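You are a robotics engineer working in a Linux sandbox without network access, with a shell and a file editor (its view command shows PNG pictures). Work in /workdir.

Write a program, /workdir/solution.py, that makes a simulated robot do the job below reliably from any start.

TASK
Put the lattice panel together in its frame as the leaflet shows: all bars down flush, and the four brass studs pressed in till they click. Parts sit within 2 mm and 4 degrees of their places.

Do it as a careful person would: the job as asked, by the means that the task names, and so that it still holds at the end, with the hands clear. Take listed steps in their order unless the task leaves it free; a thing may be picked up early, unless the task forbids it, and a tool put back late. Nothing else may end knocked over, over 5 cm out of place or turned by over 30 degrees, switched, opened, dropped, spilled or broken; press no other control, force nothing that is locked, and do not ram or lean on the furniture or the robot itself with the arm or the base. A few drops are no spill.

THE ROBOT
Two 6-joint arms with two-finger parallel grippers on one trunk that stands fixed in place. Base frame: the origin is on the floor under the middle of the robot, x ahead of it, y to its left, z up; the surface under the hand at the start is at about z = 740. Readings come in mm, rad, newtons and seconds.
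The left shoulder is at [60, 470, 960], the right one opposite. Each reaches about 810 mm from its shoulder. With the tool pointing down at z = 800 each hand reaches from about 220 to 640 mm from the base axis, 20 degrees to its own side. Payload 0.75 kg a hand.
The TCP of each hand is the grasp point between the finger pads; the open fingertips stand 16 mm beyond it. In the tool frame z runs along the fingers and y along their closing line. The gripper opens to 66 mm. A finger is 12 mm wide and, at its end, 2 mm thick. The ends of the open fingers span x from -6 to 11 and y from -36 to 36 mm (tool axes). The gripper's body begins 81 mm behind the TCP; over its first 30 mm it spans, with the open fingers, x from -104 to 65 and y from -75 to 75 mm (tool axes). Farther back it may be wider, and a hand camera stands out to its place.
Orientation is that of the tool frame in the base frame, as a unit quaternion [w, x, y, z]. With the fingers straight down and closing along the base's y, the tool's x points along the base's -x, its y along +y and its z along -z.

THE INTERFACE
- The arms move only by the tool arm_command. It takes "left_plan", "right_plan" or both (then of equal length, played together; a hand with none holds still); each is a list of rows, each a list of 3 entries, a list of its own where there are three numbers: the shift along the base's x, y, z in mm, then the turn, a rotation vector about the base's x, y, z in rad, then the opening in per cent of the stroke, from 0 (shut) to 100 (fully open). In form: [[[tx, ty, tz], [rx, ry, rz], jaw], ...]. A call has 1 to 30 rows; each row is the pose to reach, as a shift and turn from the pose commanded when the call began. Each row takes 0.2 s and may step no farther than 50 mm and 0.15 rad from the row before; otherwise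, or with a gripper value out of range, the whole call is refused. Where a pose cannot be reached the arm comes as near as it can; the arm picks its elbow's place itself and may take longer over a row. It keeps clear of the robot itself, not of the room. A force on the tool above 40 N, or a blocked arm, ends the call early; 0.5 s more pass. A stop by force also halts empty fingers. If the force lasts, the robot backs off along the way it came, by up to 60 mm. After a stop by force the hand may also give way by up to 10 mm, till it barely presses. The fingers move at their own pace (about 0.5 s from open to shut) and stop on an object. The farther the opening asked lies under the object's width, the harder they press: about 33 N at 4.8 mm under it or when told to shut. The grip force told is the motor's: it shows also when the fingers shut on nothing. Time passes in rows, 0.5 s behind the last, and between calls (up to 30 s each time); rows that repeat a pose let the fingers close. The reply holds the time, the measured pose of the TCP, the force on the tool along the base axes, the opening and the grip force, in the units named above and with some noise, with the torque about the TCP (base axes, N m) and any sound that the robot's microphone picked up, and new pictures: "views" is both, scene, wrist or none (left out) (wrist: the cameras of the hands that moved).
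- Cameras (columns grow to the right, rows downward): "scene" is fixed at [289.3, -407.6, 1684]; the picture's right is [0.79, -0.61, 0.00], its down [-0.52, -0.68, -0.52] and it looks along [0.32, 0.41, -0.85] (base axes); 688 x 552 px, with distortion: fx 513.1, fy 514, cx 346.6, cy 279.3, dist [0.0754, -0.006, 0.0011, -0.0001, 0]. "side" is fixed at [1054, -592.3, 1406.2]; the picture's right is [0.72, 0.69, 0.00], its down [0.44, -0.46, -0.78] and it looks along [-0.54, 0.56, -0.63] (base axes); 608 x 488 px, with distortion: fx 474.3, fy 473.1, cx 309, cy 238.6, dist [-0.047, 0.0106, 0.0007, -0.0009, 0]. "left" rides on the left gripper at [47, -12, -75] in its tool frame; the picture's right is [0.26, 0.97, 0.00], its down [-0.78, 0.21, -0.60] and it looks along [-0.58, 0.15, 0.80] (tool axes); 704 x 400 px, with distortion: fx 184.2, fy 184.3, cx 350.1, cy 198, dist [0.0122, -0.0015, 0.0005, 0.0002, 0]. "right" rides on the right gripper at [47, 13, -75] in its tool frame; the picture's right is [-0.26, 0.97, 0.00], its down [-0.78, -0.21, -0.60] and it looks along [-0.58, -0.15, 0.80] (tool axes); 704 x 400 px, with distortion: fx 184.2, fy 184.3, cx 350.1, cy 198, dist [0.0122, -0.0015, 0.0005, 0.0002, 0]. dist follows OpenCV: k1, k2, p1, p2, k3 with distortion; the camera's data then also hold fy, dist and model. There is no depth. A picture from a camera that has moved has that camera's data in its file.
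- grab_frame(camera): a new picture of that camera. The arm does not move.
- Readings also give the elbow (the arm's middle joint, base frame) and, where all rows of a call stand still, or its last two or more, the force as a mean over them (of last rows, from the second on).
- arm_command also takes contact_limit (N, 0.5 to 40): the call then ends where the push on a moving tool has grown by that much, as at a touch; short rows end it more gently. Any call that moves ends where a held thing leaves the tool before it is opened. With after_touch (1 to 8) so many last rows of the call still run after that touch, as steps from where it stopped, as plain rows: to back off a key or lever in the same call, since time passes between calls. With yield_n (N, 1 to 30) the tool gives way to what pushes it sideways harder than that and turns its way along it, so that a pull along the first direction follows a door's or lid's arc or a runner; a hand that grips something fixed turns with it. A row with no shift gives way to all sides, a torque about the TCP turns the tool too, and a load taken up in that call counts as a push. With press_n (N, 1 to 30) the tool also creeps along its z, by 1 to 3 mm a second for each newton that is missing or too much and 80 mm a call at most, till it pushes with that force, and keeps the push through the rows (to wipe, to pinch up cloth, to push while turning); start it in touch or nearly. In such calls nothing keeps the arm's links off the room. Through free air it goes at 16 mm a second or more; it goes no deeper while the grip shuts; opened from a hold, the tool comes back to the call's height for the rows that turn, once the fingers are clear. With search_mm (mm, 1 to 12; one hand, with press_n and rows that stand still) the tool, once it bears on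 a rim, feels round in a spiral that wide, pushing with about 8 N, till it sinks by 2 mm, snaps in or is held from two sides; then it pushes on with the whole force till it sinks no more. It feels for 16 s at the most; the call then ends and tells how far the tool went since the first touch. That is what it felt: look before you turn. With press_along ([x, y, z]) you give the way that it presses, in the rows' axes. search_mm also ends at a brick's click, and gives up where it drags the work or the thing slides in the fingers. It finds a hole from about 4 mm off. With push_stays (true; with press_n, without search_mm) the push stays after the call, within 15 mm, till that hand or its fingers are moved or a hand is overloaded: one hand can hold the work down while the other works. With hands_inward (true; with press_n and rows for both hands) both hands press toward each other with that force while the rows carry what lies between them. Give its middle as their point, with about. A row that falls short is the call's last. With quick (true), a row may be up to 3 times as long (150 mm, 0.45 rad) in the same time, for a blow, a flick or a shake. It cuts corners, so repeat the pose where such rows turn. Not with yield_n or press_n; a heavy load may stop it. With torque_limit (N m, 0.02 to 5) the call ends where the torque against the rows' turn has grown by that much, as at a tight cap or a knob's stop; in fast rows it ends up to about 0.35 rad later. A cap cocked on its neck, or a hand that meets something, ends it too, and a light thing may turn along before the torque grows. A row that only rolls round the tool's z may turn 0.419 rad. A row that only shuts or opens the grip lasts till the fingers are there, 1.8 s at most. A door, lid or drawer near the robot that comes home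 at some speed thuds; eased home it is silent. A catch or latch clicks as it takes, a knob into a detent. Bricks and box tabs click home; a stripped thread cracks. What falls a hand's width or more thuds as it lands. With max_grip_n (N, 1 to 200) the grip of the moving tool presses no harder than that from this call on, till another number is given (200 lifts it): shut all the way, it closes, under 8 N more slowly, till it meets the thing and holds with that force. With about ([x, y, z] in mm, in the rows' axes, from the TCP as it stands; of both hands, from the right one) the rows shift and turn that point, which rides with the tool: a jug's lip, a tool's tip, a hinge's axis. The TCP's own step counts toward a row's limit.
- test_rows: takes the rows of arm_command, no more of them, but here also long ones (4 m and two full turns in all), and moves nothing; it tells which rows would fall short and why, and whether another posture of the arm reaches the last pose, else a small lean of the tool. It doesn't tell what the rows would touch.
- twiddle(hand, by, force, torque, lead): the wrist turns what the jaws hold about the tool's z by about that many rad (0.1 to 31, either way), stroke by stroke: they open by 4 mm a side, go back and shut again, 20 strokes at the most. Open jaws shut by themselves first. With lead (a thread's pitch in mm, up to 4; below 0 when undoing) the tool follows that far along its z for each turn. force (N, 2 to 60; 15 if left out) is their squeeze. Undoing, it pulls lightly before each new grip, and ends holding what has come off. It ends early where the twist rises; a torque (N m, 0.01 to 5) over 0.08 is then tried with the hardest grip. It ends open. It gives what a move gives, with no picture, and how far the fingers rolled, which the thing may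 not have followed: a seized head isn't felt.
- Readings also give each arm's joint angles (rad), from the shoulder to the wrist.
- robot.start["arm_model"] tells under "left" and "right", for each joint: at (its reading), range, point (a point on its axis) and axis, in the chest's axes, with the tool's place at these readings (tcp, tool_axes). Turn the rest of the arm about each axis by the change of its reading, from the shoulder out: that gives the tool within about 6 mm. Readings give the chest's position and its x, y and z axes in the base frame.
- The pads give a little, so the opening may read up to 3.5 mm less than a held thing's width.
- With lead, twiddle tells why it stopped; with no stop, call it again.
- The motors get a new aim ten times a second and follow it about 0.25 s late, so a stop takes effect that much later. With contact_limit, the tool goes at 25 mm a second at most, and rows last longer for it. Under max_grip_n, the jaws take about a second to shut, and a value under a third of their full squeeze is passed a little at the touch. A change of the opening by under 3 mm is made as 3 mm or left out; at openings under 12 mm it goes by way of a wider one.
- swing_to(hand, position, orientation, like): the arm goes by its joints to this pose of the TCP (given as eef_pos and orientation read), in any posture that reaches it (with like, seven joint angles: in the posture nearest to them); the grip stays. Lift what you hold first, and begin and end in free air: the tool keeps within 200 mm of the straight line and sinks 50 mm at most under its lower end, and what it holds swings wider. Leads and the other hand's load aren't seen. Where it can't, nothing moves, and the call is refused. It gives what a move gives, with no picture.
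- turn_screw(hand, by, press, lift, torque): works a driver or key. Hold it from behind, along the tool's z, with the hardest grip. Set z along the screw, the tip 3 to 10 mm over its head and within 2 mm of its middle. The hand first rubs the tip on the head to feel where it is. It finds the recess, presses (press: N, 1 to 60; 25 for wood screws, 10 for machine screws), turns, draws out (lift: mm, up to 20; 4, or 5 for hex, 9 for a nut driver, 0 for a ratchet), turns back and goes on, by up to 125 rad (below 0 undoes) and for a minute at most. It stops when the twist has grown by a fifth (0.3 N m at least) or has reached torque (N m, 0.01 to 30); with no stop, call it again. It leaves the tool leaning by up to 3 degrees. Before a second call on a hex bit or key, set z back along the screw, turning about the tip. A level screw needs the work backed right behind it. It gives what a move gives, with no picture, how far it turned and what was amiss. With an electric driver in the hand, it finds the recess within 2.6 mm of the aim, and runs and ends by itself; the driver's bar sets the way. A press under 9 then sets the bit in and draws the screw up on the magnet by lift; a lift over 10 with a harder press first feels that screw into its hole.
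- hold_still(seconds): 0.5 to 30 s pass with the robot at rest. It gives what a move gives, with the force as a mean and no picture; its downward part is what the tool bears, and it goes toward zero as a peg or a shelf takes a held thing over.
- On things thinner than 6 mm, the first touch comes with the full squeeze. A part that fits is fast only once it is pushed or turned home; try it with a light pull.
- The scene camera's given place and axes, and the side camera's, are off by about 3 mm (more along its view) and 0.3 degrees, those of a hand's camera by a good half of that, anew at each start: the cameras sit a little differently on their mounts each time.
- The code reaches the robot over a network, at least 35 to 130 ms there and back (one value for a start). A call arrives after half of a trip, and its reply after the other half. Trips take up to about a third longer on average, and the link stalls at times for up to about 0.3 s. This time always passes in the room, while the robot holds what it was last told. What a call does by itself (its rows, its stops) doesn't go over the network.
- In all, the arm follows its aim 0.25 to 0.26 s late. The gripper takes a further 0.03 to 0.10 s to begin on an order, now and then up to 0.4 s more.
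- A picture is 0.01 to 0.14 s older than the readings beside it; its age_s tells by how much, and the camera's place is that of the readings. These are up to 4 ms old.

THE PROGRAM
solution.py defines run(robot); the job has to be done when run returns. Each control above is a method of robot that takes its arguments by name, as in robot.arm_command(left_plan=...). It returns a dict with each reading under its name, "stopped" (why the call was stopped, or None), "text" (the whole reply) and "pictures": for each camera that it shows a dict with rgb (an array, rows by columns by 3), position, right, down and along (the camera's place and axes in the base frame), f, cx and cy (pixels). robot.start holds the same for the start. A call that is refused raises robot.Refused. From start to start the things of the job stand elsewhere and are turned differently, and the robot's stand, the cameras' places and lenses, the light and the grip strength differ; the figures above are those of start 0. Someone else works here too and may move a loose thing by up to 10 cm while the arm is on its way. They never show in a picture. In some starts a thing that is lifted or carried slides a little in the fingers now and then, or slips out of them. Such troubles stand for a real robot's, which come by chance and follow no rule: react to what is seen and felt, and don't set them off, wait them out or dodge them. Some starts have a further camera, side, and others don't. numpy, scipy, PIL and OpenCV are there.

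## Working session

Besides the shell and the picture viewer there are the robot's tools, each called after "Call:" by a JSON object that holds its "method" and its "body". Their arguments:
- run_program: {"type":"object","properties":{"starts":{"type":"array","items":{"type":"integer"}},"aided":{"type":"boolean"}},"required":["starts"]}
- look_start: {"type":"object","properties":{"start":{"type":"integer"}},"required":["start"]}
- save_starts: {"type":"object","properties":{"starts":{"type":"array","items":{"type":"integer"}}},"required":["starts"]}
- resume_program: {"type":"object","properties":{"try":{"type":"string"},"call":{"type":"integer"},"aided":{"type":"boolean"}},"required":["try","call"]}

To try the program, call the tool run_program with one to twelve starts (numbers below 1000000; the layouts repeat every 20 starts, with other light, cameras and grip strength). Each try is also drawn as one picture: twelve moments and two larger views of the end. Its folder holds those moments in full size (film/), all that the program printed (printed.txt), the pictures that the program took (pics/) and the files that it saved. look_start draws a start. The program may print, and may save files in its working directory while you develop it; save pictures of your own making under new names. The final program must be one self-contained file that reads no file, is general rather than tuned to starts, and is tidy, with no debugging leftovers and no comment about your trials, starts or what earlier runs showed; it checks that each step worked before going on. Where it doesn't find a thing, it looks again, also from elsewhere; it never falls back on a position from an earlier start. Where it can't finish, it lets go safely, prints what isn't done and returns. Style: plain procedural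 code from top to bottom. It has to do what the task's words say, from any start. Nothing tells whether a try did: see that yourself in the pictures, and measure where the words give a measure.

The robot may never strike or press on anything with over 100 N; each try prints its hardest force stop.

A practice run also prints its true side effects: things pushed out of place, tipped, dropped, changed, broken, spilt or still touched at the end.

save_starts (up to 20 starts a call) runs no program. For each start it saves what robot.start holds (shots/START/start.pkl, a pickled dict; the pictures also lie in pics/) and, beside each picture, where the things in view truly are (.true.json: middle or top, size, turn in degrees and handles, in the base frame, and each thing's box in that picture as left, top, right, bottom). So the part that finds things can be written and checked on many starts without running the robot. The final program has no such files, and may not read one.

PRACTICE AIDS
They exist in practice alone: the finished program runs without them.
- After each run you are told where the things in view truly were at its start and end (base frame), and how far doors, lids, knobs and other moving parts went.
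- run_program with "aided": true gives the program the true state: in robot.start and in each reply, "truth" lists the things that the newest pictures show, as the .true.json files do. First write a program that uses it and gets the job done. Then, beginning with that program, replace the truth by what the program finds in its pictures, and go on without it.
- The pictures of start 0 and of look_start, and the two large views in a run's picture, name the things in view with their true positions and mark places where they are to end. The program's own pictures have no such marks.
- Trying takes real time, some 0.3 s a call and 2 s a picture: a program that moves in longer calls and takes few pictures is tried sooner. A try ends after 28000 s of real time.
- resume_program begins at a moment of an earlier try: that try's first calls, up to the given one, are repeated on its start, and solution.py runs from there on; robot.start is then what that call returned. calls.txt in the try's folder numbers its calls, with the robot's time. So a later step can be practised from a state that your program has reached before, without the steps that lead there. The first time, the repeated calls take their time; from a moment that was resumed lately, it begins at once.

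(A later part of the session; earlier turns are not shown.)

```bash
cd /workdir; cat src/70_studs.py src/80_main.py; cat exp22.py exp26x.py devtail.py dev.py tv.sh ed.py
```

```text
# ---------------------------------------------------------------- the studs

# Where the pin is aimed, try after try: ahead of the hole and to its left. A pin that misses slides ahead.
PIN_AIMS = ((-0.7, 0), (-0.7, 0), (-2.0, 0), (-0.7, 1.2), (-0.7, -1.2), (0.7, 0), (-3.2, 0), (2.0, 0))


def righted(arm, things, stud, hole):
    """The axes of the tool that hold the stud as upright over the hole as the arm can; None if it leans too much."""
    planned, others = hole @ stud["hold"]["pose"], [thing for thing in things if thing is not stud]
    spin = difference(hole @ inverse(stud["grip"]), planned)[3:]
    for share in (1, 0.75, 0.5, 0.25, 0):
        tool = turned_about(planned, apply(hole, stud["hold"]["pads"]), share * spin)
        if (1 - share) * length(spin) < 0.2 and strain(arm, raised(tool, RELEASE), others, stud["hold"]["width"] + 7) < np.inf:
            return tool[:3, :3]
    return None


def seat_stud(arm, things, stud, hole):
    """Lower the held stud till its pin is in the hole. Tells whether it went in; if not, it is lifted clear again."""
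    for ahead, left in PIN_AIMS:
        axes = righted(arm, things, stud, hole)
        if axes is None:
            break
        tip, pads = apply(stud["grip"], [-UP * PIN_LENGTH, stud["hold"]["pads"]]) @ axes.T
        forward_way = np.cross(axes[:, 1], UP)
        aim = pose_of(hole[:3, 3] + ahead * forward_way + left * axes[:, 1] - tip, axes)
        move(arm, raised(aim, 4), speed=12)
        settle(arm, raised(aim, 4), raised(hole, 4), (0.7, 0.7, 2))
        move(arm, raised(aim, -7), speed=4, force=TOUCH)
        if (tool_pose(arm) @ stud["grip"])[2, 3] - hole[2, 3] < PIN_LENGTH - 3.5:
            move(arm, pose_of(apply(hole, stud["hold"]["pads"] + UP * RELEASE) - pads, axes), speed=4, force=TOUCH)
            if holding(arm, stud) and (tool_pose(arm) @ stud["grip"])[2, 3] - hole[2, 3] < 8:
                return True
        move(arm, raised(aim, 16), speed=8)
        if not holding(arm, stud):
            break
        check_grip(arm, things, stud)
    return False


# ---------------------------------------------------------------- pressing home

def pressing_pose(arm, things, spot):
    """The best pose in which the shut fingertips touch the spot from above: (cost, pose)."""
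    ray, best = spot - arm["points"][1], (np.inf, None)
    for lean in np.radians(range(10, 47, 4)):
        pose = hand_pose(spot, np.arctan2(ray[1], ray[0]), lean) @ pose_of(-7 * X)
        cost = strain(arm, raised(pose, 6), things, 0) + (lean / 0.3) ** 2
        best = (cost, pose) if cost < best[0] else best
    return best


def reach_over(arms, things, spots, opening=0):
    """Bring the fingertips over the first of the spots that a hand reaches: that arm, and its pose to touch the spot."""
    for spot in spots:
        _, goal, arm = min((pressing_pose(arm, things, spot) + (arm,) for arm in arms), key=lambda choice: choice[0])
        if goal is not None and make_way(arms, things, arm) and travel(arm, things, raised(goal, 40), opening):
            return arm, goal
    return None, None


def press(arm, goal, forces):
    """Touch down at the goal and push harder step by step, keeping the fingertips on the spot. Tells whether it clicked."""
    clicks, spot = arm["clicks"], apply(goal, UP * TIP)
    move(arm, raised(goal, 4), speed=15)
    settle(arm, raised(goal, 4), pose_of(spot), (1, 1, 2))
    move(arm, raised(goal, -1), speed=3, force=TOUCH)
    joints, back = arm["joints"], np.zeros(3)
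    for force in forces:
        push = effort(arm, joints, back - UP * force)
        played = send(arm, [joints - sag(arm, joints) + push + 0.7 * push.clip(-FRICTION, FRICTION)] * 3)
        slip = (apply(tool_pose(arm), UP * TIP) - spot) * [1, 1, 0]
        if arm["clicks"] > clicks or not played or length(slip) > 6:
            break
        back -= 0.8 * slip
    send(arm, [joints - sag(arm, joints)] * 2)
    lift(arm)
    return arm["clicks"] > clicks


def finish_bar(arms, things, bar, slot):
    """See that a bar in its slot is flush, and press its higher end down if it is not. Tells whether it is."""
    for presses in range(3):
        heights = inspect(arms, things, bar, slot)
        if heights is None:
            forget(things, bar)
            return False
        if heights.max() < (3 if presses else 1.8):
            return True
        if presses == 2 or heights.max() > HEIGHT / 2 + 3:
            return False
        way = np.sign(heights[1] - heights[0]) * PITCH * X
        teeth_in = np.arange(HALF_LENGTH[bar["kind"]] // PITCH, -1, -1)
        arm, goal = reach_over(arms, things, apply(bar["pose"], np.outer(teeth_in, way) + UP * HEIGHT / 2))
        if arm:
            look(arm, things)
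            press(arm, goal, (5, 10, 15))


def finish_stud(arms, things, stud, hole):
    """Press a stud that stands in its hole till it clicks. Tells whether it is home."""
    for presses in range(3):
        arm, goal = reach_over(arms, things, [apply(hole, UP * (PROUD + HEAD_HEIGHT))])
        if arm is None:
            return False
        guesses = [raised(hole, height) for height in (0, PROUD, 8)]
        found = refit(look(arm, things), things, stud, guesses, spread_in(np.eye(3), (0.3, 0.3, 2, 0, 0, 0)))
        if found["match"] < 0.45:
            forget(things, stud)
            return False
        height = found["pose"][2, 3] - hole[2, 3]
        if presses and height < 0.45 * PROUD or press(arm, raised(goal, max(height - PROUD, 0)), range(8, 41, 4)):
            return True
    return False


# ---------------------------------------------------------------- the job

def steps_of(things):
    """The slots to fill, in order: (kind, slot).

    A second round over the short bars sees that they are all still flush. The studs go first to the holes
    that are far from them.
    """
    frame, studs = things[0]["pose"], [thing["pose"][:3, 3] for thing in things if thing["kind"] == "stud"] or [np.zeros(3)]
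    shorts = slots_of(frame, "short")
    holes = sorted(slots_of(frame, "stud"), key=lambda hole: -length(hole[:3, 3] - studs[-1] * [0, 1, 1]))
    return [(kind, slot) for kind, slots in (("long", slots_of(frame, "long")), ("short", shorts + shorts[::-1]), ("stud", holes)) for slot in slots]


def lower_into(arm, things, part, place, last):
    """Set the held part down at the place and let go. Tells whether it got there."""
    if not carry(arm, things, part, place):
        return False
    if part["kind"] == "stud" and upright(place):
        return seat_stud(arm, things, part, place) and let_go(arm, part, raised(place, PROUD))
    if last:
        return seat_bar(arm, things, part, place) and let_go(arm, part, place)
    return put_down(arm, things, part, place)


def set_aside(arm, things, part, origin):
    """Free the hand of a part that could not be placed: at a relay or where it came from, else laid on the table."""
    kind, others = part["kind"], [thing for thing in things if thing is not part]

    def cost(place):
        return strain(arm, raised(place, RELEASE) @ inverse(part["grip"]), others, part["hold"]["width"] + 7)

    for spots in (relay_places(things, part) + [origin], table_places(things, part, min(TUMBLES[kind]))):
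        places = [min((way for _, way in turned_ways(kind, spot)), key=cost) for spot in spots]
        for place in sorted(places, key=cost)[:2]:
            if cost(place) < np.inf and holding(arm, part) and lower_into(arm, things, part, place, False):
                return
    if holding(arm, part):
        points = apply(tool_pose(arm) @ part["grip"], outline_points(part["kind"]))
        drop = next(d for d in range(1000) if points[:, 2].min() - d < TABLE_Z or clearance(points - UP * d, others) < 1)
        move(arm, raised(tool_pose(arm), -drop), speed=8, force=TOUCH)
    let_go(arm, part, tool_pose(arm) @ part["grip"])
    forget(things, part)


def bring(arms, things, kind, slot):
    """Take a loose part one carry nearer to the slot. One that lies in the way, on the frame or on others, goes first."""
    parts = [thing for thing in things if thing["kind"] == kind and thing["state"] == "loose"]
    in_the_way = [part for part in parts if perched(part) or kind != "stud" and clearance(axis_points(part), things[:1]) < HEIGHT]
    plans = [plan_carry(arms, things, part, slot) + (part,) for part in in_the_way or parts]
    _, arm, hold, place, last, part = min(plans + [(1e3, None, None, None, None, None)], key=lambda plan: plan[0])
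    if arm is None:
        look_round(arms, things)
    elif make_way(arms, things, arm):
        origin = part["pose"]
        if not (take(arm, things, part, hold) and lower_into(arm, things, part, place, last)):
            hold["cost"] += 0.5
        if part["state"] == "held":
            set_aside(arm, things, part, origin)


def finish(arms, things, kind, slot):
    """If a part lies in the slot, see that it is home there. Tells whether it is."""
    for part in things:
        offset = inverse(slot) @ part["pose"]
        if part["kind"] == kind and length(offset[:2, 3]) < 5 and offset[2, 2] > 0.95 and (kind == "stud" or abs(offset[0, 0]) > 0.99):
            part["state"] = "loose"
            if (finish_stud if kind == "stud" else finish_bar)(arms, things, part, slot):
                part.update(state="home", pose=slot)
            return part["state"] == "home"
    return False


def fill(arms, things, kind, slot):
    """Bring a part of this kind home in the slot, carry by carry. Tells whether that was done."""
    for _ in range(10):
        if finish(arms, things, kind, slot):
            return True
        survey(arms, things)
        bring(arms, things, kind, slot)
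    return finish(arms, things, kind, slot)


def run(robot):
    arms, things = [arm_of(robot, hand) for hand in HANDS], []
    for arm in arms:
        take_control(arm)
    survey(arms, things)
    look_round(arms, things)
    done = bool(things) and all(fill(arms, things, kind, slot) for kind, slot in steps_of(things))
    make_way(arms, things)
    if done:
        print("Done: all bars are flush and the four studs have clicked.")
    else:
        home = [thing["kind"] for thing in things if thing["state"] == "home"]
        left = [COUNTS[kind] - home.count(kind) for kind in ("long", "short", "stud")]
        print("Not done: {} long bars, {} short bars and {} studs are not home.".format(*left))
RESUME=None
def wrap(name,pre=None,post=None):
    f=globals()[name]
    def g(*a,**k):
        if pre: pre(*a,**k)
        r=f(*a,**k)
        if post: post(r,*a,**k)
        return r
    globals()[name]=g
G={}
def angles(T):
    h=np.arctan2(-T[0,1],T[1,1]);z=turn(-UP*h)@T[:3,2];return 'head %.0f lean %.0f roll %.0f'%tuple(np.degrees([h,np.arcsin(z[0]),np.arcsin(T[2,1])]))
def save_state(arms,things,*a):
    n=arms[0]['robot'].n
    A=[{k:v for k,v in a.items() if k not in('robot','reply')} for a in arms]
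    _pickle.dump((A,plain(things),n),open('state_%03d.pkl'%n,'wb'))
def pre_take(arm,things,part,hold):
    tr('TAKE call',arm['robot'].n,'t %.0f'%arm['robot'].t,part['kind'],part['pose'][:3,3],arm['hand'],'k=%d L=%.0f w=%.0f'%(round(hold['pads'][0]/42),np.degrees(np.arccos(-hold['pose'][2,2].clip(-1,1))),hold['width']),angles(part['pose']@hold['take']),'strain %.1f'%strain(arm,part['pose']@hold['take'],[t for t in things if t is not part],hold['opening']));FOCUS.update(part=part,place=part['pose'])
wrap('take',pre_take,lambda r,arm,things,part,hold:tr('  took',r,arm['gap'],'DOUBTED' if part.get('doubted') else ''))
def pre_lower(arm,things,part,place,last):
    tr('  TO',place[:2,3],'roll %.0f'%np.degrees(np.arccos(place[2,2].clip(-1,1))),angles(place@part['hold']['pose']),last,'strain %.1f'%strain(arm,raised(place,RELEASE)@inverse(part['grip']),[t for t in things if t is not part],part['hold']['width']+7));FOCUS.update(part=part,place=place)
wrap('lower_into',pre_lower,lambda r,arm,*a:tr('  lowered',r,'call',arm['robot'].n) if r else tr('  LOWER FAILED call',arm['robot'].n,arm['gap']))
def names(things): return ' '.join('%s(%.0f,%.0f,%.0f%s)'%(t['kind'][:2],*t['pose'][:2,3],np.degrees(yaw_of(t['pose'])),'' if t['pose'][2,2]>.9999 and (t['pose'][2,3]<753 or t['kind'] in('stud','holder')) else ' Z%.0f PITCH %.0f ROLL %.0f m%.2f'%(t['pose'][2,3],np.degrees(np.arcsin(t['pose'][2,0])),np.degrees(np.arctan2(t['pose'][2,1],t['pose'][2,2])),t.get('match',0))) for t in things)
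def pre_survey(arms,things): G['arms']=arms;FOCUS.clear();save_state(arms,things);G['before']=list(things);G['n']=arms[0]['robot'].n
def post_survey(r,arms,things):
    new=[t for t in things if not any(t is u for u in G['before'])];old=[t for t in G['before'] if not any(t is u for u in things)];miss=[missing(things,k) for k in COUNTS]
    tr('SURVEY call' if new or old or any(miss) else '  survey',G['n'],'-',arms[0]['robot'].n,'missing',miss,'gone',names(old),'new',names(new))
wrap('survey',pre_survey,post_survey)
wrap('look_round',lambda arms,things:tr('LOOK ROUND',arms[0]['robot'].n),lambda r,arms,things:tr('  missing',[missing(things,k) for k in COUNTS]))
def post_stud(s,camera,things,spot,*a):
    tr('FOUND STUD',s['pose'][:3,3],'tilt %.0f yaw %.0f m %.2f/%d'%(np.degrees(np.arccos(s['pose'][2,2].clip(-1,1))),np.degrees(yaw_of(s['pose'])),s['match'],s['seen'])) if s else tr('NO STUD at',spot)
wrap('stud_near',None,post_stud)
wrap('set_aside',lambda *a:tr('SET ASIDE'))
def pre_finish(arms,things,part,slot): save_state(arms,things);FOCUS.update(part=part,place=slot);tr('  finish call',arms[0]['robot'].n,slot[:2,3])
for f in ('finish_bar','finish_stud'): wrap(f,pre_finish,lambda r,*a:tr('  home' if r else '  NOT HOME'))
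wrap('inspect',None,lambda r,*a:tr('  heights',r))
wrap('press',lambda arm,goal,f:tr('  PRESS',arm['hand'],apply(goal,UP*TIP)))
wrap('forget',lambda things,part:tr('  FORGET',names([part])))
wrap('travel',None,lambda r,*a,**k:None if r else tr('  TRAVEL FAILED'))
wrap('dip',lambda arm,bar,slot,sway:tr('  DIP AGAIN',sway) if abs(sway)>.02 else None)
GAPS=[]
wrap('take_reading',None,lambda r,arm,reply:GAPS.append((getattr(arm['robot'],'n',0),arm['hand'],arm['gap'],reply.get('t'))))
_run=run
def run(robot):
    robot=Rec(robot)
    try:
        if not RESUME: return _run(robot)
        arms,things,robot.n=_pickle.load(open('/workdir/runs/%s/state_%03d.pkl'%RESUME,'rb'));G['arms']=arms
        for a in arms: a['robot']=robot;a.setdefault('clicks',0)
        for kind,slot in steps_of(things):
            if not any(t['state']=='home' and length(t['pose'][:3,3]-slot[:3,3])<5 for t in things) and not fill(arms,things,kind,slot): tr('GAVE UP');break
        make_way(arms,things)
    finally: save_all();_pickle.dump(GAPS,open('gaps.pkl','wb'));tr('END call',robot.n,'t %.0f'%robot.t,'cpu %.0f'%_time.process_time())
import os
START=int(os.getcwd().split('start')[-1]);DICE=np.random.default_rng(START);ARMED=[];DROPS=[]
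P_DROP={'long':.5,'short':.4,'stud':0};MOST=5;ONLY_BARS=True
def tell(robot):
    L=robot.grab_frame(camera='scene').get('truth',[])
    _pickle.dump((L,robot.pics-1),open('truth_%03d.pkl'%robot.n,'wb'))
    for t in L:
        if 'bar' in t['name'] and (t.get('tilt') or abs(t['centre'][2]-752)>1) or 'stud' in t['name'] and t.get('tilt'): tr('  TRUTH',t['name'],t['centre'],'yaw',t['yaw'],'tilt',t['tilt'],t['foot_top_z'])
_carry=carry
def carry(arm,things,part,place):
    key=(part['kind'],sum(t['state']=='home' for t in things))
    if key not in DROPS and len(DROPS)<MOST and DICE.random()<P_DROP[part['kind']]: ARMED.append(min(1,DICE.uniform(.15,1.1)));DROPS.append(key)
    r=_carry(arm,things,part,place);ARMED.clear();return r
_drive2=drive
def drive(arm,path,speed=36.0,**k):
    if ARMED and speed==36:
        share=ARMED.pop();way=sum((rows_between(arm,a,b,36) for a,b in zip([arm['joints']]+path,path)),[]);i=max(1,int(share*len(way)))
        _drive2(arm,way[:i]);p=tool_pose(arm)@FOCUS['part']['grip']
        send(arm,[j-sag(arm,j) for j in (way[i:i+2] or way[-1:])],arm['gap']+9);grip(arm,0);tr('DROPPED share %.2f at'%share,p[:3,3],'yaw %.0f'%np.degrees(yaw_of(p)));G['tell']=4;return False
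    return _drive2(arm,path,speed,**k)
_survey=survey
def survey(arms,things):
    if G.get('tell'): make_way(arms,things);tell(arms[0]['robot']);G['tell']-=1
    _survey(arms,things)
if ONLY_BARS:
    _steps=steps_of
    def steps_of(things): return _steps(things)[:10]
import pickle as _pickle, time as _time
np.set_printoptions(linewidth=220,suppress=True,precision=1)
def tr(*a):
    with open('trace.txt','a') as f: print(*a,file=f)
class Rec:
    def __init__(s,robot): s.r=robot;s.start=robot.start;s.Refused=robot.Refused;s.n=0;s.t=0;s.pics=0
    def __getattr__(s,n):
        def f(**k):
            r=getattr(s.r,n)(**k);s.n+=1;s.pics+=len(r.get('pictures') or {});s.t=r.get('t',s.t)
            if r.get('stopped'): tr('   STOPPED call',s.n,r['stopped'])
            new={k for k in set(r)-set(s.start)-{'text','stopped','taken','pictures','truth','left_mean force','right_mean force'} if 'allow a turn' not in k and not k.startswith('stop')}
            if new: tr('   KEYS call',s.n,{k:r[k] for k in new})
            import re
            m=re.search(r'[^\n]*(sound|click|thud)[^\n]*',r.get('text',''))
            if m: tr('   SOUND call',s.n,m.group(0)[:200])
            return r
        return f
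def truth_things(L):
    out=[]
    for t in L:
        k={'long teak bar':'long','short ash bar':'short','brass stud':'stud','lattice frame':'frame'}.get(t['name'])
        if k:
            c=list(t['centre']); 
            if k=='stud': c[2]+=0
            out.append(dict(kind=k,pose=flat_pose(*c,np.radians(t['yaw'])),tilt=t.get('tilt')))
    return out
def overlay(camera,things,sc=1,gap=3.0):
    im=np.clip(camera['image']*140,0,255)[:,:,::-1].astype(np.uint8).copy()
    im[camera['hidden'],0]=np.minimum(im[camera['hidden'],0],215)+40
    im=cv2.resize(im,None,fx=sc,fy=sc,interpolation=cv2.INTER_CUBIC)
    e=edge_points(camera,things,gap)
    if len(e['owner']):
        px=edge_pixels(camera,things,e)[0]; s,x=edge_profiles(camera,e,px,2)
        ok=((s>.3)&(np.abs(x)<1)).any(1)
        for p,o in zip(px,ok):
            cv2.circle(im,tuple((((p+.5)*sc-.5)*8).round().astype(int).tolist()),6,(0,255,0) if o else (255,0,255),-1,cv2.LINE_AA,3)
    return im
def rel(A,B):
    d=inverse(B)@A;return 'p %s r %s'%(d[:3,3].round(1),(turn_vector(d[:3,:3])*1000).round(0))
def plain(things): return [{k:v for k,v in t.items() if k!='arm'} for t in things]
FOCUS={}
_look=look
def look(arm,things,*a,**k):
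    b=tool_pose(arm);before=_pickle.dumps(dict(arm={k:v for k,v in arm.items() if k not in('robot','reply')},things=plain(things)))
    c=_look(arm,things,*a,**k);d=difference(tool_pose(arm),b);n=arm['robot'].n
    s='  look %d %s m%.2f/%d shift %.1f %.0f'%(n,arm['hand'][0],c['match'],c['seen'],length(d[:3]),length(d[3:])*1000)
    for t in things:
        if t['state']=='held': s+=' held'

    if FOCUS:
        t=FOCUS['part'];P=FOCUS['place'];h=HALF_LENGTH[t['kind']];e=apply(inverse(P)@t['pose'],[[-h,0,0],[h,0,0]])
        s+=' | m%.2f/%d x %.1f y %s z %s'%(t['match'],t['seen'],e[:,0].mean(),e[:,1],e[:,2])
    tr(s,'F',arm['force'])
    _pickle.dump(dict(pic=arm['robot'].pics-1,before=before,pose=c['pose'],things=plain(things),gap=arm['gap'],tool=tool_pose(arm),hand=arm['hand']),open('look_%03d.pkl'%n,'wb'))
    return c
_settle=settle
def settle(arm,goal,place,limits,reach=0.0,**k):
    n=arm['robot'].n;r=_settle(arm,goal,place,limits,reach,**k);ends=apply(place,[[reach,0,0],[-reach,0,0]])
    miss=(apply(tool_pose(arm)@inverse(goal),ends)-ends)@place[:3,:3]
    tr('  settle',arm['robot'].n-n,r,miss.ravel());return r
def start_things(robot):
    th=truth_things(robot.start['truth'])
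    th=[dict(kind='frame',pose=flat_pose(572,40,752,-np.pi/2))]+[t for t in th if t['kind']!='frame']
    for t in th: t['state']='fixed' if t['kind']=='frame' else 'loose'
    return th
def truth_now(robot):
    return truth_things(robot.grab_frame(camera='scene').get('truth',[])+robot.grab_frame(camera='side').get('truth',[]))
def truth_of(robot,part,cam='scene'):
    L=[t for t in truth_things(robot.grab_frame(camera=cam).get('truth',[])) if t['kind']==part['kind']]
    if not L: return None
    t=min(L,key=lambda t:length(t['pose'][:3,3]-part['pose'][:3,3]));tr('  TRUTH',t['pose'][:3,3],'yaw %.0f'%np.degrees(yaw_of(t['pose'])),'tilt',t['tilt']);return t
def desc(h):
    T=h['take'];z=T[:3,2]
    return '%s k=%d lean=%.0f head=%.0f'%('tooth' if h['across'][0] else 'side',round(h['pads'][0]/42),np.degrees(np.arccos(-h['pose'][2,2])),np.degrees(np.arctan2(-h['pose'][1,0],-h['pose'][0,0])))+(' roll=%.0f'%np.degrees(np.arcsin(T[2,1])) if abs(T[2,1])>.01 else '')
DRV=[]
_drive=drive
def drive(arm,path,*a,**k):
    before=arm['joints'].copy();r=_drive(arm,path,*a,**k)
    DRV.append(dict(h=arm['hand'],before=before,path=np.array(path),after=arm['joints'].copy(),lag=arm['lag'].copy(),ok=r,aim=arm['aim'].copy(),n=arm['robot'].n));return r
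def save_all(): _pickle.dump(DRV,open('drv.pkl','wb'))
def tool(p,yaw,lean,roll=0):
    d=np.radians
    return pose_of(p,turn([0,0,d(yaw)])@turn([d(roll),0,0])@turn([0,-d(lean),0])@np.diag([-1.,1,-1]))

_refit=refit
def refit(camera,things,thing,guesses,spread,*a,**k):
    r=_refit(camera,things,thing,guesses,spread,*a,**k)
    if 'pose' not in thing or thing.get('state')=='held': return r
    s='  refit m%.2f/%d'%(r['match'],r['seen'])
    if FOCUS:
        P=FOCUS['place'];h=HALF_LENGTH[r['kind']];e=apply(inverse(P)@r['pose'],[[-h,0,0],[h,0,0]]);s+=' x %.1f y %s z %s'%(e[:,0].mean(),e[:,1],e[:,2])
    tr(s);return r
_move=move
def move(arm,*g,**k):
    r=_move(arm,*g,**k)
    if FOCUS and FOCUS['part']['state']=='held' and 'force' in k:
        t=FOCUS['part'];P=FOCUS['place'];h=HALF_LENGTH[t['kind']];e=apply(inverse(P)@tool_pose(arm)@t['grip'],[[-h,0,0],[h,0,0]]);tr('  moved',r,'x %.1f y %s z %s'%(e[:,0].mean(),e[:,1],e[:,2]))
    elif not r: tr('  MOVE FAILED')
    return r
_send=send
def send(arm,aims,*a,**k):
    r=_send(arm,aims,*a,**k)
    if PRESS:
        d=difference(tool_pose(arm)@pose_of(UP*TIP),PRESS[0]@pose_of(UP*TIP));tr('    tip',d[:3],'rot',(d[3:]*1e3).round(0),'F',arm['force'])
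    return r
PRESS=[]
_press=press
def press(arm,goal,forces):
    PRESS.append(goal);r=_press(arm,goal,forces);PRESS.clear();return r

_check=check_grip
def check_grip(arm,things,part):
    g0=squared(part['grip'],part['hold']);_check(arm,things,part);g=part['grip'];H=part['hold']
    pv=lambda a,b:turn_vector(a[:3,:3]@b[:3,:3].T)[1];d=apply(g,H['pads'])-apply(g0,H['pads'])
    P=FOCUS['place'];h=HALF_LENGTH[part['kind']];e=apply(inverse(P)@part['pose'],[[-h,0,0],[h,0,0]])
    tr('  grip turn %.3f (all %.3f) slide %s x %.1f y %s z %s'%(pv(g,g0),pv(g,inverse(H['pose'])),d,e[:,0].mean(),e[:,1],e[:,2]))
import glob,pickle,json,sys,time
for _f in sorted(glob.glob('/workdir/src/[0-8]*.py')): exec(compile(open(_f).read(),_f,'exec'))
np.set_printoptions(linewidth=200,suppress=True,precision=2)
def truth_things(L):
    out=[]
    for t in L:
        k={'long teak bar':'long','short ash bar':'short','brass stud':'stud','lattice frame':'frame'}.get(t['name'])
        if k:
            c=list(t['centre']); 
            if k=='stud': pass
            out.append(dict(kind=k,pose=flat_pose(*c,np.radians(t['yaw']))))
    return out
def overlay(camera,things,sc=2,gap=3.0):
    im=np.clip(camera['image']*140,0,255)[:,:,::-1].astype(np.uint8).copy()
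    im[camera['hidden']]//=2; im[camera['hidden'],0]+=40
    im=cv2.resize(im,None,fx=sc,fy=sc,interpolation=cv2.INTER_CUBIC)
    e=edge_points(camera,things,gap)
    if len(e['owner']):
        px=edge_pixels(camera,things,e)[0]; s,x=edge_profiles(camera,e,px,2)
        ok=((s>.3)&(np.abs(x)<1)).any(1)
        for p,o in zip(px,ok):
            cv2.circle(im,tuple((((p+.5)*sc-.5)*8).round().astype(int).tolist()),6,(0,255,0) if o else (255,0,255),-1,cv2.LINE_AA,3)
    return im
def all_truth(s):
    th={}
    for f in glob.glob(f'/workdir/shots/{s}/pics/*.true.json'):
        for t in json.load(open(f))['things']: th[(t['name'],tuple(t['centre']))]=t
    th[('lattice frame',(572.,40.,752.))]=dict(name='lattice frame',centre=[572,40,752],yaw=-90)
    return truth_things([th[k] for k in sorted(th)])
def plots(panels,path,cols=2,W=800,H=300):
    C=[(200,0,0),(0,0,220),(0,150,0),(0,0,0),(200,0,200),(0,160,200)];ims=[]
    for title,series in panels:
        im=np.full((H,W,3),255,np.uint8)
        series=[(np.arange(len(s)),np.asarray(s)) if not isinstance(s,tuple) else (np.asarray(s[0]),np.asarray(s[1])) for s in series]
        X=np.concatenate([s[0] for s in series]);Y=np.concatenate([s[1] for s in series])
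        fx=lambda x:50+(x-X.min())/(np.ptp(X)+1e-9)*(W-60); fy=lambda y:H-20-(y-Y.min())/(np.ptp(Y)+1e-9)*(H-40)
        for y in np.linspace(Y.min(),Y.max(),5): cv2.line(im,(50,int(fy(y))),(W,int(fy(y))),(220,)*3);cv2.putText(im,'%.1f'%y,(0,int(fy(y))),0,.4,(0,0,0))
        for x in np.linspace(X.min(),X.max(),5): cv2.putText(im,'%.1f'%x,(int(fx(x))-25,H-4),0,.4,(0,0,0))
        for (x,y),c in zip(series,C*5):
            P=np.c_[fx(x),fy(y)].round().astype(np.int32);cv2.polylines(im,[P],False,c,1,cv2.LINE_AA)
            for p in P:cv2.circle(im,tuple(p.tolist()),2,c,-1)
        cv2.putText(im,title,(60,14),0,.5,(0,0,0));ims.append(im)
    while len(ims)%cols:ims.append(ims[0]*0)
    cv2.imwrite(path,np.vstack([np.hstack(ims[i:i+cols]) for i in range(0,len(ims),cols)]))
#!/bin/sh
grep -E "^[A-Z]|took|TO |lowered|LOWER|home|HOME|FAILED|AGAIN|STOPPED|KEYS|heights|PRESS|FORGET|SOUND|TRUTH|missing \[" /workdir/runs/$1/trace.txt | cut -c1-${2:-200}
def sub(f,a,b):
    f='/workdir/'+f;s=open(f).read();assert s.count(a)==1,(f,a,s.count(a));open(f,'w').write(s.replace(a,b))
def cut(f,a,b,new):
    f='/workdir/'+f;s=open(f).read();i=s.index(a);j=s.index(b,i) if b else len(s);open(f,'w').write(s[:i]+new+s[j:])
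```

```bash
cd /workdir; ls runs | tail -22; grep -h "KEYS" runs/028_*/trace.txt | cut -c1-330 | sort | uniq | head -20; grep -h "KEYS" runs/02[67]_*/trace.txt | sed 's/call [0-9]*//' | cut -c1-200 | sort | uniq -c | sort -rn | head; cat t19.py
```

```text
026_start113
026_start114
026_start115
027_start116
027_start117
027_start118
027_start119
027_start120
027_start121
027_start122
027_start123
027_start124
027_start125
027_start126
027_start127
028_start104
028_start107
028_start111
028_start119
028_start120
028_start122
029_start0
   KEYS call 139 {'right hand out of reach, approached as far as the arm can': "row 2 (row 2: the arm would meet the robot's body; short by 14.0 mm and 0.0 rad)"}
   KEYS call 140 {'right hand out of reach, approached as far as the arm can': "row 1 (row 1: the arm would meet the robot's body; short by 5.0 mm and 0.0 rad)"}
   KEYS call 141 {'right hand out of reach, approached as far as the arm can': "row 1 (row 1: the arm would meet the robot's body; short by 6.0 mm and 0.0 rad)"}
   KEYS call 142 {'right hand out of reach, approached as far as the arm can': "row 1 (row 1: the arm would meet the robot's body; short by 6.0 mm and 0.0 rad)"}
   KEYS call 143 {'right hand out of reach, approached as far as the arm can': "row 1 (row 1: the arm would meet the robot's body; short by 7.0 mm and 0.0 rad)"}
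   KEYS call 144 {'right hand out of reach, approached as far as the arm can': "row 1 (row 1: the arm would meet the robot's body; short by 6.0 mm and 0.0 rad)"}
   KEYS call 145 {'right hand out of reach, approached as far as the arm can': "row 1 (row 1: the arm would meet the robot's body; short by 8.0 mm and 0.0 rad)"}
   KEYS call 146 {'right hand out of reach, approached as far as the arm can': "row 1 (row 1: the arm would meet the robot's body; short by 7.0 mm and 0.0 rad)"}
   KEYS call 147 {'right hand out of reach, approached as far as the arm can': "row 1 (row 1: the arm would meet the robot's body; short by 6.0 mm and 0.0 rad)"}
   KEYS call 148 {'right hand out of reach, approached as far as the arm can': "row 1 (row 1: the arm would meet the robot's body; short by 7.0 mm and 0.0 rad)"}
   KEYS call 149 {'right hand out of reach, approached as far as the arm can': "row 1 (row 1: the arm would meet the robot's body; short by 6.0 mm and 0.0 rad)"}
   KEYS call 150 {'right hand out of reach, approached as far as the arm can': "row 1 (row 1: the arm would meet the robot's body; short by 7.0 mm and 0.0 rad)"}
   KEYS call 164 {'heard': 'thud'}
   KEYS call 183 {'right hand out of reach, approached as far as the arm can': "row 1 (row 1: the arm would meet the robot's body; short by 6.0 mm and 0.0 rad)"}
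   KEYS call 184 {'right hand out of reach, approached as far as the arm can': "row 1 (row 1: the arm would meet the robot's body; short by 6.0 mm and 0.0 rad)"}
   KEYS call 184 {'right hand out of reach, approached as far as the arm can': "row 1 (row 1: the arm would meet the robot's body; short by 8.0 mm and 0.0 rad)"}
   KEYS call 185 {'right hand out of reach, approached as far as the arm can': "row 1 (row 1: the arm would meet the robot's body; short by 7.0 mm and 0.0 rad)"}
   KEYS call 185 {'right hand out of reach, approached as far as the arm can': "row 1 (row 1: the arm would meet the robot's body; short by 8.0 mm and 0.0 rad)"}
   KEYS call 186 {'right hand out of reach, approached as far as the arm can': "row 1 (row 1: the arm would meet the robot's body; short by 7.0 mm and 0.0 rad)"}
   KEYS call 186 {'right hand out of reach, approached as far as the arm can': "row 1 (row 1: the arm would meet the robot's body; short by 8.0 mm and 0.0 rad)"}
     83    KEYS  {'heard': 'snap'}
exec(open('/workdir/dev.py').read())
def cam(f):
    j=json.load(open(f+'.json'));j['rgb']=cv2.imread(f+'.png')[:,:,::-1];return camera_of(j),j
def ray(c,p):
    lens=np.vstack([np.c_[np.diag(c['focal']),c['centre']],UP]);r=cv2.undistortPoints(np.array([[p]],float),lens,np.array(c['dist']))[0,0];return c['pose'][:3,:3]@np.r_[r,1]
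c,j=cam('runs/027_start120/pics/025_scene');th=[];find_frame(c,th);F=inverse(th[0]['pose'])
for n,p in (('br',(450.7,315.3)),('bl',(346,190.7)),('back r',(518.7,278))):
    q=ray_at(c,ray(c,p),741);print(n,q,apply(F,q))
for n,p,b in (('tl',(406,76.7),(346,190.7)),('tr',(546,210),(450.7,315.3))):
    y=ray_at(c,ray(c,b),741)[1];r=ray(c,p);q=c['pose'][:3,3]+r*(y-c['pose'][1,3])/r[1];print(n,q,apply(F,q))
for d in sorted(glob.glob('shots/*/pics'))+sorted(glob.glob('runs/02[67]*/pics')):
    S=sorted(glob.glob(d+'/*scene.png'),key=lambda x:int(x.split('/')[-1].split('_')[0]));j=json.load(open(S[0][:-4]+'.json'));s=''
    if 'runs' in d:
        a,b=[cv2.GaussianBlur(cv2.imread(f,0).astype(np.float32),(0,0),.8) for f in (S[2],S[-1])];c,_=cam(S[2][:-4])
        P=project(c,apply(inverse(c['pose']),np.array([[750,-110,790],[750,190,790],[800,190,960],[800,-110,960.]]))).astype(np.int32);m=np.zeros(a.shape,np.uint8);cv2.fillConvexPoly(m,P,1)
        s='leaflet corr %.3f'%np.corrcoef(a[m>0],b[m>0])[0,1]
    print(d.split('/')[1],np.round(j['position']),np.round(j['along'],2),'f %.0f'%j['f'],'side' if glob.glob(d+'/*side.png') else '    ',s)
```

```bash
cd /workdir; for r in runs/028_*; do echo == $r; ./tv.sh $(basename $r) 170 | grep -v "^SURVEY.*gone  new $" | grep -vE "heights|  home|KEYS" | head -70; done 2>&1 | cut -c1-170 | head -230
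```

```text
== runs/028_start104
SURVEY call 2 - 5 missing [0, 0, 0] gone  new fr(580,52,-90) ho(595,-372,-0) st(517,-372,-0) st(569,-372,-0) st(621,-372,-0) st(673,-372,-0) sh(563,416,98) sh(736,401,98)
LOOK ROUND 5
  missing [0, 0, 0]
  survey 18 - 20 missing [0, 0, 0] gone  new 
TAKE call 20 t 57 long [ 618.8 -175.4  752. ] right k=-2 L=25 w=14 head 2 lean 25 roll 0 strain 0.4
  FORGET lo(619,-175,2)
  took False 25.1 
SURVEY call 22 - 24 missing [0, 0, 0] gone  new lo(679,-182,2)
TAKE call 24 t 65 long [ 589.9 -216.2  752. ] right k=-2 L=25 w=14 head 0 lean 25 roll 0 strain 1.0
  took True 13.0 
  TO [516.8  51.8] roll 0 head 90 lean 25 roll 0 True strain 0.1
  DIP AGAIN -0.024
  lowered True call 57
  survey 59 - 61 missing [0, 0, 0] gone  new 
TAKE call 61 t 142 long [ 678.4 -181.2  752. ] right k=-2 L=40 w=14 head 2 lean 40 roll 0 strain 1.3
  took True 13.0 
  TO [558.8  51.8] roll 0 head 90 lean 40 roll 0 True strain 2.6
  lowered True call 83
  survey 85 - 87 missing [0, 0, 0] gone  new 
TAKE call 87 t 193 long [ 602. -311.  752.] right k=0 L=15 w=14 head -2 lean 15 roll 0 strain 0.0
  took True 13.3 
  TO [400.8 -48.1] roll 0 head 90 lean 15 roll 0 False strain 0.1
DROPPED share 0.27 at [ 539.9 -231.4  806.1] yaw -157
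  TRAVEL FAILED
  LOWER FAILED call 98 0.0
SET ASIDE
  FORGET lo(522,-196,-146 Z807 PITCH 2 ROLL 0 m0.84)
  TRUTH long teak bar [517.0, -208.0, 747.0] yaw 19.0 tilt 90 [740.0, 754.0]
SURVEY call 103 - 104 missing [0, 0, 0] gone  new lo(525,-198,-161 Z747 PITCH 0 ROLL 90 m0.93)
TAKE call 104 t 219 long [ 632.1 -266.4  752. ] right k=0 L=15 w=14 head -1 lean 15 roll 0 strain 0.0
  took True 13.3 
  TO [400.8 -48.1] roll 0 head 90 lean 15 roll 0 False strain 0.1
  lowered True call 121
  TRUTH long teak bar [517.0, -208.0, 747.0] yaw 19.0 tilt 90 [740.0, 754.0]
  survey 123 - 124 missing [0, 0, 0] gone  new 
TAKE call 124 t 259 long [400.8 -48.1 752. ] left k=2 L=35 w=14 head -90 lean 35 roll 0 strain 1.1
  took True 13.0 
  TO [600.8  51.8] roll 0 head -90 lean 35 roll 0 True strain 1.2
  lowered True call 145
  TRUTH long teak bar [517.0, -208.0, 747.0] yaw 19.0 tilt 90 [740.0, 754.0]
  survey 149 - 150 missing [0, 0, 0] gone  new 
TAKE call 150 t 305 long [ 525.1 -194.1  747. ] right k=0 L=60 w=28 head 110 lean -30 roll 0 strain 0.1
  took True 26.4 
  TO [400.8  51.9] roll 10 head -0 lean 50 roll 0 False strain 0.3
   SOUND call 164 heard: thud
DROPPED share 0.87 at [337.  -13.5 899.9] yaw 92
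  TRAVEL FAILED
  LOWER FAILED call 165 0.0
SET ASIDE
  FORGET lo(345,14,90 Z881 PITCH 0 ROLL 10 m0.94)
  TRUTH long teak bar [303.0, -26.0, 747.0] yaw -90.0 tilt 90 [740.0, 754.0]
SURVEY call 171 - 172 missing [0, 0, 0] gone  new lo(310,-14,-90 Z747 PITCH 0 ROLL 90 m0.93)
TAKE call 172 t 341 long [309.5 -14.3 747. ] left k=0 L=50 w=28 head 0 lean 40 roll 0 strain 0.4
  took False 33.2 DOUBTED
  TRUTH long teak bar [303.0, -26.0, 747.0] yaw -90.0 tilt 90 [740.0, 754.0]
  survey 176 - 177 missing [0, 0, 0] gone  new 
TAKE call 177 t 356 long [310.2 -13.7 747. ] right k=0 L=70 w=28 head -180 lean -20 roll 0 strain 0.3
  took False 34.1 
  TRUTH long teak bar [303.0, -26.0, 747.0] yaw -90.0 tilt 90 [740.0, 754.0]
  survey 195 - 196 missing [0, 0, 0] gone  new 
TAKE call 196 t 383 long [310.6 -13.6 747. ] left k=0 L=40 w=28 head 0 lean 50 roll 0 strain 0.4
  took False 33.2 DOUBTED
  TRUTH long teak bar [303.0, -26.0, 747.0] yaw -90.0 tilt 90 [740.0, 754.0]
  survey 200 - 201 missing [0, 0, 0] gone  new 
TAKE call 201 t 392 long [310.3 -13.3 747. ] right k=0 L=60 w=28 head -180 lean -30 roll 0 strain 0.2
  took False 34.1 
  survey 219 - 221 missing [0, 0, 0] gone  new 
TAKE call 222 t 423 long [311.1 -13.7 747. ] left k=0 L=50 w=28 head 1 lean 40 roll 0 strain 0.4
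  took False 33.2 DOUBTED
  survey 224 - 227 missing [0, 0, 0] gone  new 
== runs/028_start107
SURVEY call 2 - 5 missing [0, 0, 0] gone  new fr(571,38,-90) ho(588,-382,0) st(510,-382,0) st(562,-382,0) st(614,-382,0) st(666,-382,0) sh(367,312,89) sh(698,403,88) sh(6
LOOK ROUND 5
  missing [0, 0, 0]
  survey 18 - 20 missing [0, 0, 0] gone  new 
TAKE call 20 t 56 long [ 637.7 -184.4  752. ] right k=-2 L=20 w=14 head 0 lean 20 roll 0 strain 0.1
  took True 13.2 
  TO [508.1  37.5] roll 0 head 90 lean 20 roll 0 True strain 0.4
  lowered True call 45
  survey 47 - 49 missing [0, 0, 0] gone  new 
TAKE call 49 t 108 long [ 605.2 -240.5  752. ] right k=-2 L=40 w=14 head 2 lean 40 roll 0 strain 2.2
  took True 13.2 
  TO [550.1  37.7] roll 0 head 90 lean 40 roll 0 True strain 0.2
DROPPED share 0.63 at [400.3 -96.4 902.6] yaw 65
  TRAVEL FAILED
  LOWER FAILED call 63 0.0
SET ASIDE
  FORGET lo(399,-60,76 Z926 PITCH -12 ROLL 6 m0.81)
  TRUTH long teak bar [359.0, -96.0, 747.0] yaw 80.0 tilt 90 [740.0, 754.0]
SURVEY call 68 - 69 missing [0, 0, 0] gone  new lo(359,-99,-100 Z747 PITCH 0 ROLL 90 m0.87)
TAKE call 69 t 139 long [ 625.5 -281.   752. ] right k=-2 L=35 w=28 head -87 lean 35 roll 0 strain 0.5
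  took True 26.3 
  TO [550.1  37.7] roll 0 head 0 lean 35 roll 0 True strain 0.2
  lowered True call 96
  TRUTH long teak bar [359.0, -96.0, 747.0] yaw 80.0 tilt 90 [740.0, 754.0]
  survey 100 - 101 missing [0, 0, 0] gone  new 
TAKE call 101 t 204 long [ 603.9 -328.2  752. ] right k=2 L=40 w=28 head -93 lean 40 roll 0 strain 0.6
  took True 26.3 
  TO [592.1  37.9] roll 0 head 0 lean 40 roll 0 True strain 4.1
  lowered True call 126
  TRUTH long teak bar [359.0, -96.0, 747.0] yaw 80.0 tilt 90 [740.0, 754.0]
  survey 130 - 131 missing [0, 0, 0] gone  new 
TAKE call 131 t 260 long [358.5 -99.1 747. ] left k=0 L=50 w=28 head -10 lean 40 roll 0 strain 0.3
  took False 33.0 DOUBTED
  TRUTH long teak bar [359.0, -96.0, 747.0] yaw 80.0 tilt 90 [740.0, 754.0]
  survey 135 - 136 missing [0, 0, 0] gone  new 
TAKE call 136 t 270 long [358.4 -99.6 747. ] right k=0 L=60 w=28 head 170 lean -30 roll 0 strain 0.1
  took False 34.0 
  survey 154 - 156 missing [0, 0, 0] gone  new 
TAKE call 156 t 296 long [358.4 -99.5 747. ] left k=0 L=40 w=28 head -10 lean 50 roll 0 strain 0.4
  took False 33.0 DOUBTED
  survey 158 - 160 missing [0, 0, 0] gone  new 
TAKE call 160 t 305 long [358.3 -99.4 747. ] right k=0 L=70 w=28 head 170 lean -20 roll 0 strain 0.2
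  took False 34.0 
  survey 178 - 180 missing [0, 0, 0] gone  new 
TAKE call 180 t 335 long [358.4 -99.6 747. ] left k=0 L=50 w=28 head -10 lean 40 roll 0 strain 0.3
  took False 33.0 DOUBTED
  survey 182 - 184 missing [0, 0, 0] gone  new 
TAKE call 184 t 344 long [358.4 -99.5 747. ] right k=0 L=60 w=28 head 170 lean -30 roll 0 strain 0.1
  took True 26.2 
  TO [392.4 -13. ] roll 10 head 0 lean 50 roll 0 False strain 0.4
  TRAVEL FAILED
  LOWER FAILED call 202 26.2
SET ASIDE
  TO [358.4 -99.5] roll 90 head -10 lean -30 roll 0 False strain 0.1
  TRAVEL FAILED
  LOWER FAILED call 203 26.2
  TO [392.4 -13. ] roll 0 head 0 lean 60 roll 0 False strain 0.5
  TRAVEL FAILED
  LOWER FAILED call 204 26.2
  TO [322.1  36.7] roll 10 head 0 lean 50 roll 0 False strain 0.4
  TRAVEL FAILED
  LOWER FAILED call 205 26.2
  TO [392.4 -13. ] roll 10 head 0 lean 50 roll 0 False strain 0.4
  TRAVEL FAILED
  LOWER FAILED call 206 26.2
  FORGET lo(369,-98,-101 Z745 PITCH -1 ROLL 93 m0.90)
SURVEY call 211 - 214 missing [0, 0, 0] gone  new lo(368,-96,-101 Z747 PITCH 0 ROLL 90 m0.87)
TAKE call 214 t 389 long [368.4 -96.2 747. ] left k=0 L=40 w=28 head -11 lean 50 roll 0 strain 0.4
  took False 33.0 DOUBTED
  survey 216 - 218 missing [0, 0, 0] gone  new 
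== runs/028_start111
SURVEY call 2 - 5 missing [0, 0, 0] gone  new fr(566,37,-90) ho(583,-384,0) st(505,-384,0) st(557,-384,0) st(609,-384,0) st(661,-384,0) sh(701,382,100) sh(483,337,106) sh
LOOK ROUND 5
  missing [0, 0, 0]
  survey 18 - 20 missing [0, 0, 0] gone  new 
TAKE call 20 t 57 long [ 618.8 -191.1  752. ] right k=2 L=25 w=14 head -3 lean 25 roll 0 strain 0.1
  took True 13.1 
  TO [502.9  36.4] roll 0 head 90 lean 25 roll 0 True strain 0.1
DROPPED share 0.31 at [ 528.5 -152.8  842.8] yaw -164
  TRAVEL FAILED
  LOWER FAILED call 34 0.0
SET ASIDE
  FORGET lo(524,-120,-153 Z844 PITCH 8 ROLL 3 m0.82)
  TRUTH long teak bar [533.0, -186.0, 752.0] yaw 6.0 tilt 180 [740.0, 764.0]
SURVEY call 39 - 40 missing [0, 0, 0] gone  new lo(528,-190,6 Z752 PITCH 0 ROLL 180 m0.93)
TAKE call 40 t 85 long [ 607.6 -277.4  752. ] right k=-2 L=25 w=14 head 1 lean 25 roll 0 strain 1.5
  took True 13.2 
  TO [502.9  36.4] roll 0 head 90 lean 25 roll 0 True strain 0.1
  lowered True call 68
  TRUTH long teak bar [533.0, -186.0, 752.0] yaw 6.0 tilt 180 [740.0, 764.0]
  survey 72 - 73 missing [0, 0, 0] gone  new 
TAKE call 73 t 148 long [ 498.3 -330.2  752. ] right k=2 L=35 w=28 head 92 lean 35 roll 0 strain 0.4
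  took True 26.3 
  TO [544.9  36.7] roll 0 head 0 lean 35 roll 0 True strain 0.1
  lowered True call 99
  TRUTH long teak bar [533.0, -186.0, 752.0] yaw 6.0 tilt 180 [740.0, 764.0]
  survey 103 - 104 missing [0, 0, 0] gone  new 
TAKE call 104 t 205 long [ 583.9 -239.8  752. ] right k=0 L=15 w=14 head -3 lean 15 roll 0 strain 0.0
  took True 13.2 
  TO [387.2 -14.3] roll 0 head 90 lean 15 roll 0 False strain 0.1
  lowered True call 120
  TRUTH long teak bar [533.0, -186.0, 752.0] yaw 6.0 tilt 180 [740.0, 764.0]
  survey 122 - 123 missing [0, 0, 0] gone  new 
TAKE call 123 t 236 long [387.2 -14.3 752. ] left k=-1 L=35 w=28 head 0 lean 35 roll 0 strain 0.3
  took True 26.3 
  TO [586.9  36.9] roll 0 head 0 lean 35 roll 0 True strain 0.4
  lowered True call 152
  survey 154 - 156 missing [0, 0, 0] gone  new 
TAKE call 156 t 294 long [ 529.3 -188.2  752. ] right k=0 L=170 w=14 head 7 lean 10 roll 0 strain 0.0
  took True 13.0 
  TO [386.9  35.7] roll 135 head 90 lean 10 roll -45 False strain 0.0
DROPPED share 0.91 at [391.2   9.5 828.5] yaw 85
  TRAVEL FAILED
  LOWER FAILED call 168 0.0
SET ASIDE
  FORGET lo(386,37,90 Z811 PITCH 1 ROLL 135 m0.55)
  TRUTH long teak bar [341.0, 16.0, 747.0] yaw 87.0 tilt 90 [740.0, 754.0]
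SURVEY call 174 - 175 missing [0, 0, 0] gone  new lo(334,12,-93 Z747 PITCH 0 ROLL 90 m0.97)
TAKE call 175 t 324 long [333.9  12.1 747. ] left k=0 L=50 w=28 head -3 lean 40 roll 0 strain 0.4
  took False 34.3 DOUBTED
  TRUTH long teak bar [341.0, 16.0, 747.0] yaw 87.0 tilt 90 [740.0, 754.0]
  survey 179 - 180 missing [0, 0, 0] gone  new 
TAKE call 180 t 340 long [335.4  11.5 747. ] right k=0 L=60 w=28 head 177 lean -30 roll 0 strain 0.2
  took False 34.0 
  TRUTH long teak bar [341.0, 16.0, 747.0] yaw 87.0 tilt 90 [740.0, 754.0]
  survey 200 - 202 missing [0, 0, 0] gone  new 
TAKE call 202 t 369 long [335.4  11.5 747. ] right k=0 L=70 w=28 head 177 lean -20 roll 0 strain 0.3
  took False 34.0 DOUBTED
  TRUTH long teak bar [341.0, 16.0, 747.0] yaw 87.0 tilt 90 [740.0, 754.0]
  survey 206 - 207 missing [0, 0, 0] gone  new 
TAKE call 207 t 380 long [335.4  11.5 747. ] right k=0 L=40 w=28 head -3 lean 50 roll 0 strain 0.4
  took False 34.0 
  survey 225 - 227 missing [0, 0, 0] gone  new 
TAKE call 228 t 413 long [335.2  11.7 747. ] left k=0 L=50 w=28 head -3 lean 40 roll 0 strain 0.4
  took False 34.3 DOUBTED
  survey 230 - 232 missing [0, 0, 0] gone  new 
TAKE call 232 t 421 long [335.2  11.7 747. ] right k=0 L=60 w=28 head 177 lean -30 roll 0 strain 0.2
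  took False 34.0 
  survey 250 - 252 missing [0, 0, 0] gone  new 
TAKE call 254 t 457 long [335.4  11.7 747. ] left k=1 L=50 w=28 head -3 lean 40 roll 0 strain 0.4
  took False 34.3 DOUBTED
== runs/028_start119
SURVEY call 2 - 5 missing [0, 0, 0] gone  new fr(570,45,-90) ho(584,-375,0) st(506,-375,0) st(558,-375,0) st(610,-375,0) st(662,-375,0) sh(705,379,88) sh(457,392,93) sh(5
LOOK ROUND 5
  missing [0, 0, 0]
  survey 18 - 20 missing [0, 0, 0] gone  new 
TAKE call 20 t 57 long [ 682.7 -184.5  752. ] right k=2 L=25 w=14 head -1 lean 25 roll 0 strain 0.1
  took True 13.1 
  TO [507.1  45.3] roll 0 head 90 lean 25 roll 0 True strain 0.1
  lowered True call 43
  survey 45 - 47 missing [0, 0, 0] gone  new 
TAKE call 47 t 109 long [ 597.8 -268.   752. ] right k=-2 L=35 w=28 head -90 lean 35 roll 0 strain 0.5
  took True 26.3 
  TO [549.1  45.2] roll 0 head -0 lean 35 roll 0 True strain 0.1
  lowered True call 69
  survey 71 - 73 missing [0, 0, 0] gone  new 
TAKE call 73 t 162 long [ 581.4 -315.9  752. ] right k=0 L=15 w=14 head -4 lean 15 roll 0 strain 0.0
  took True 13.3 
```

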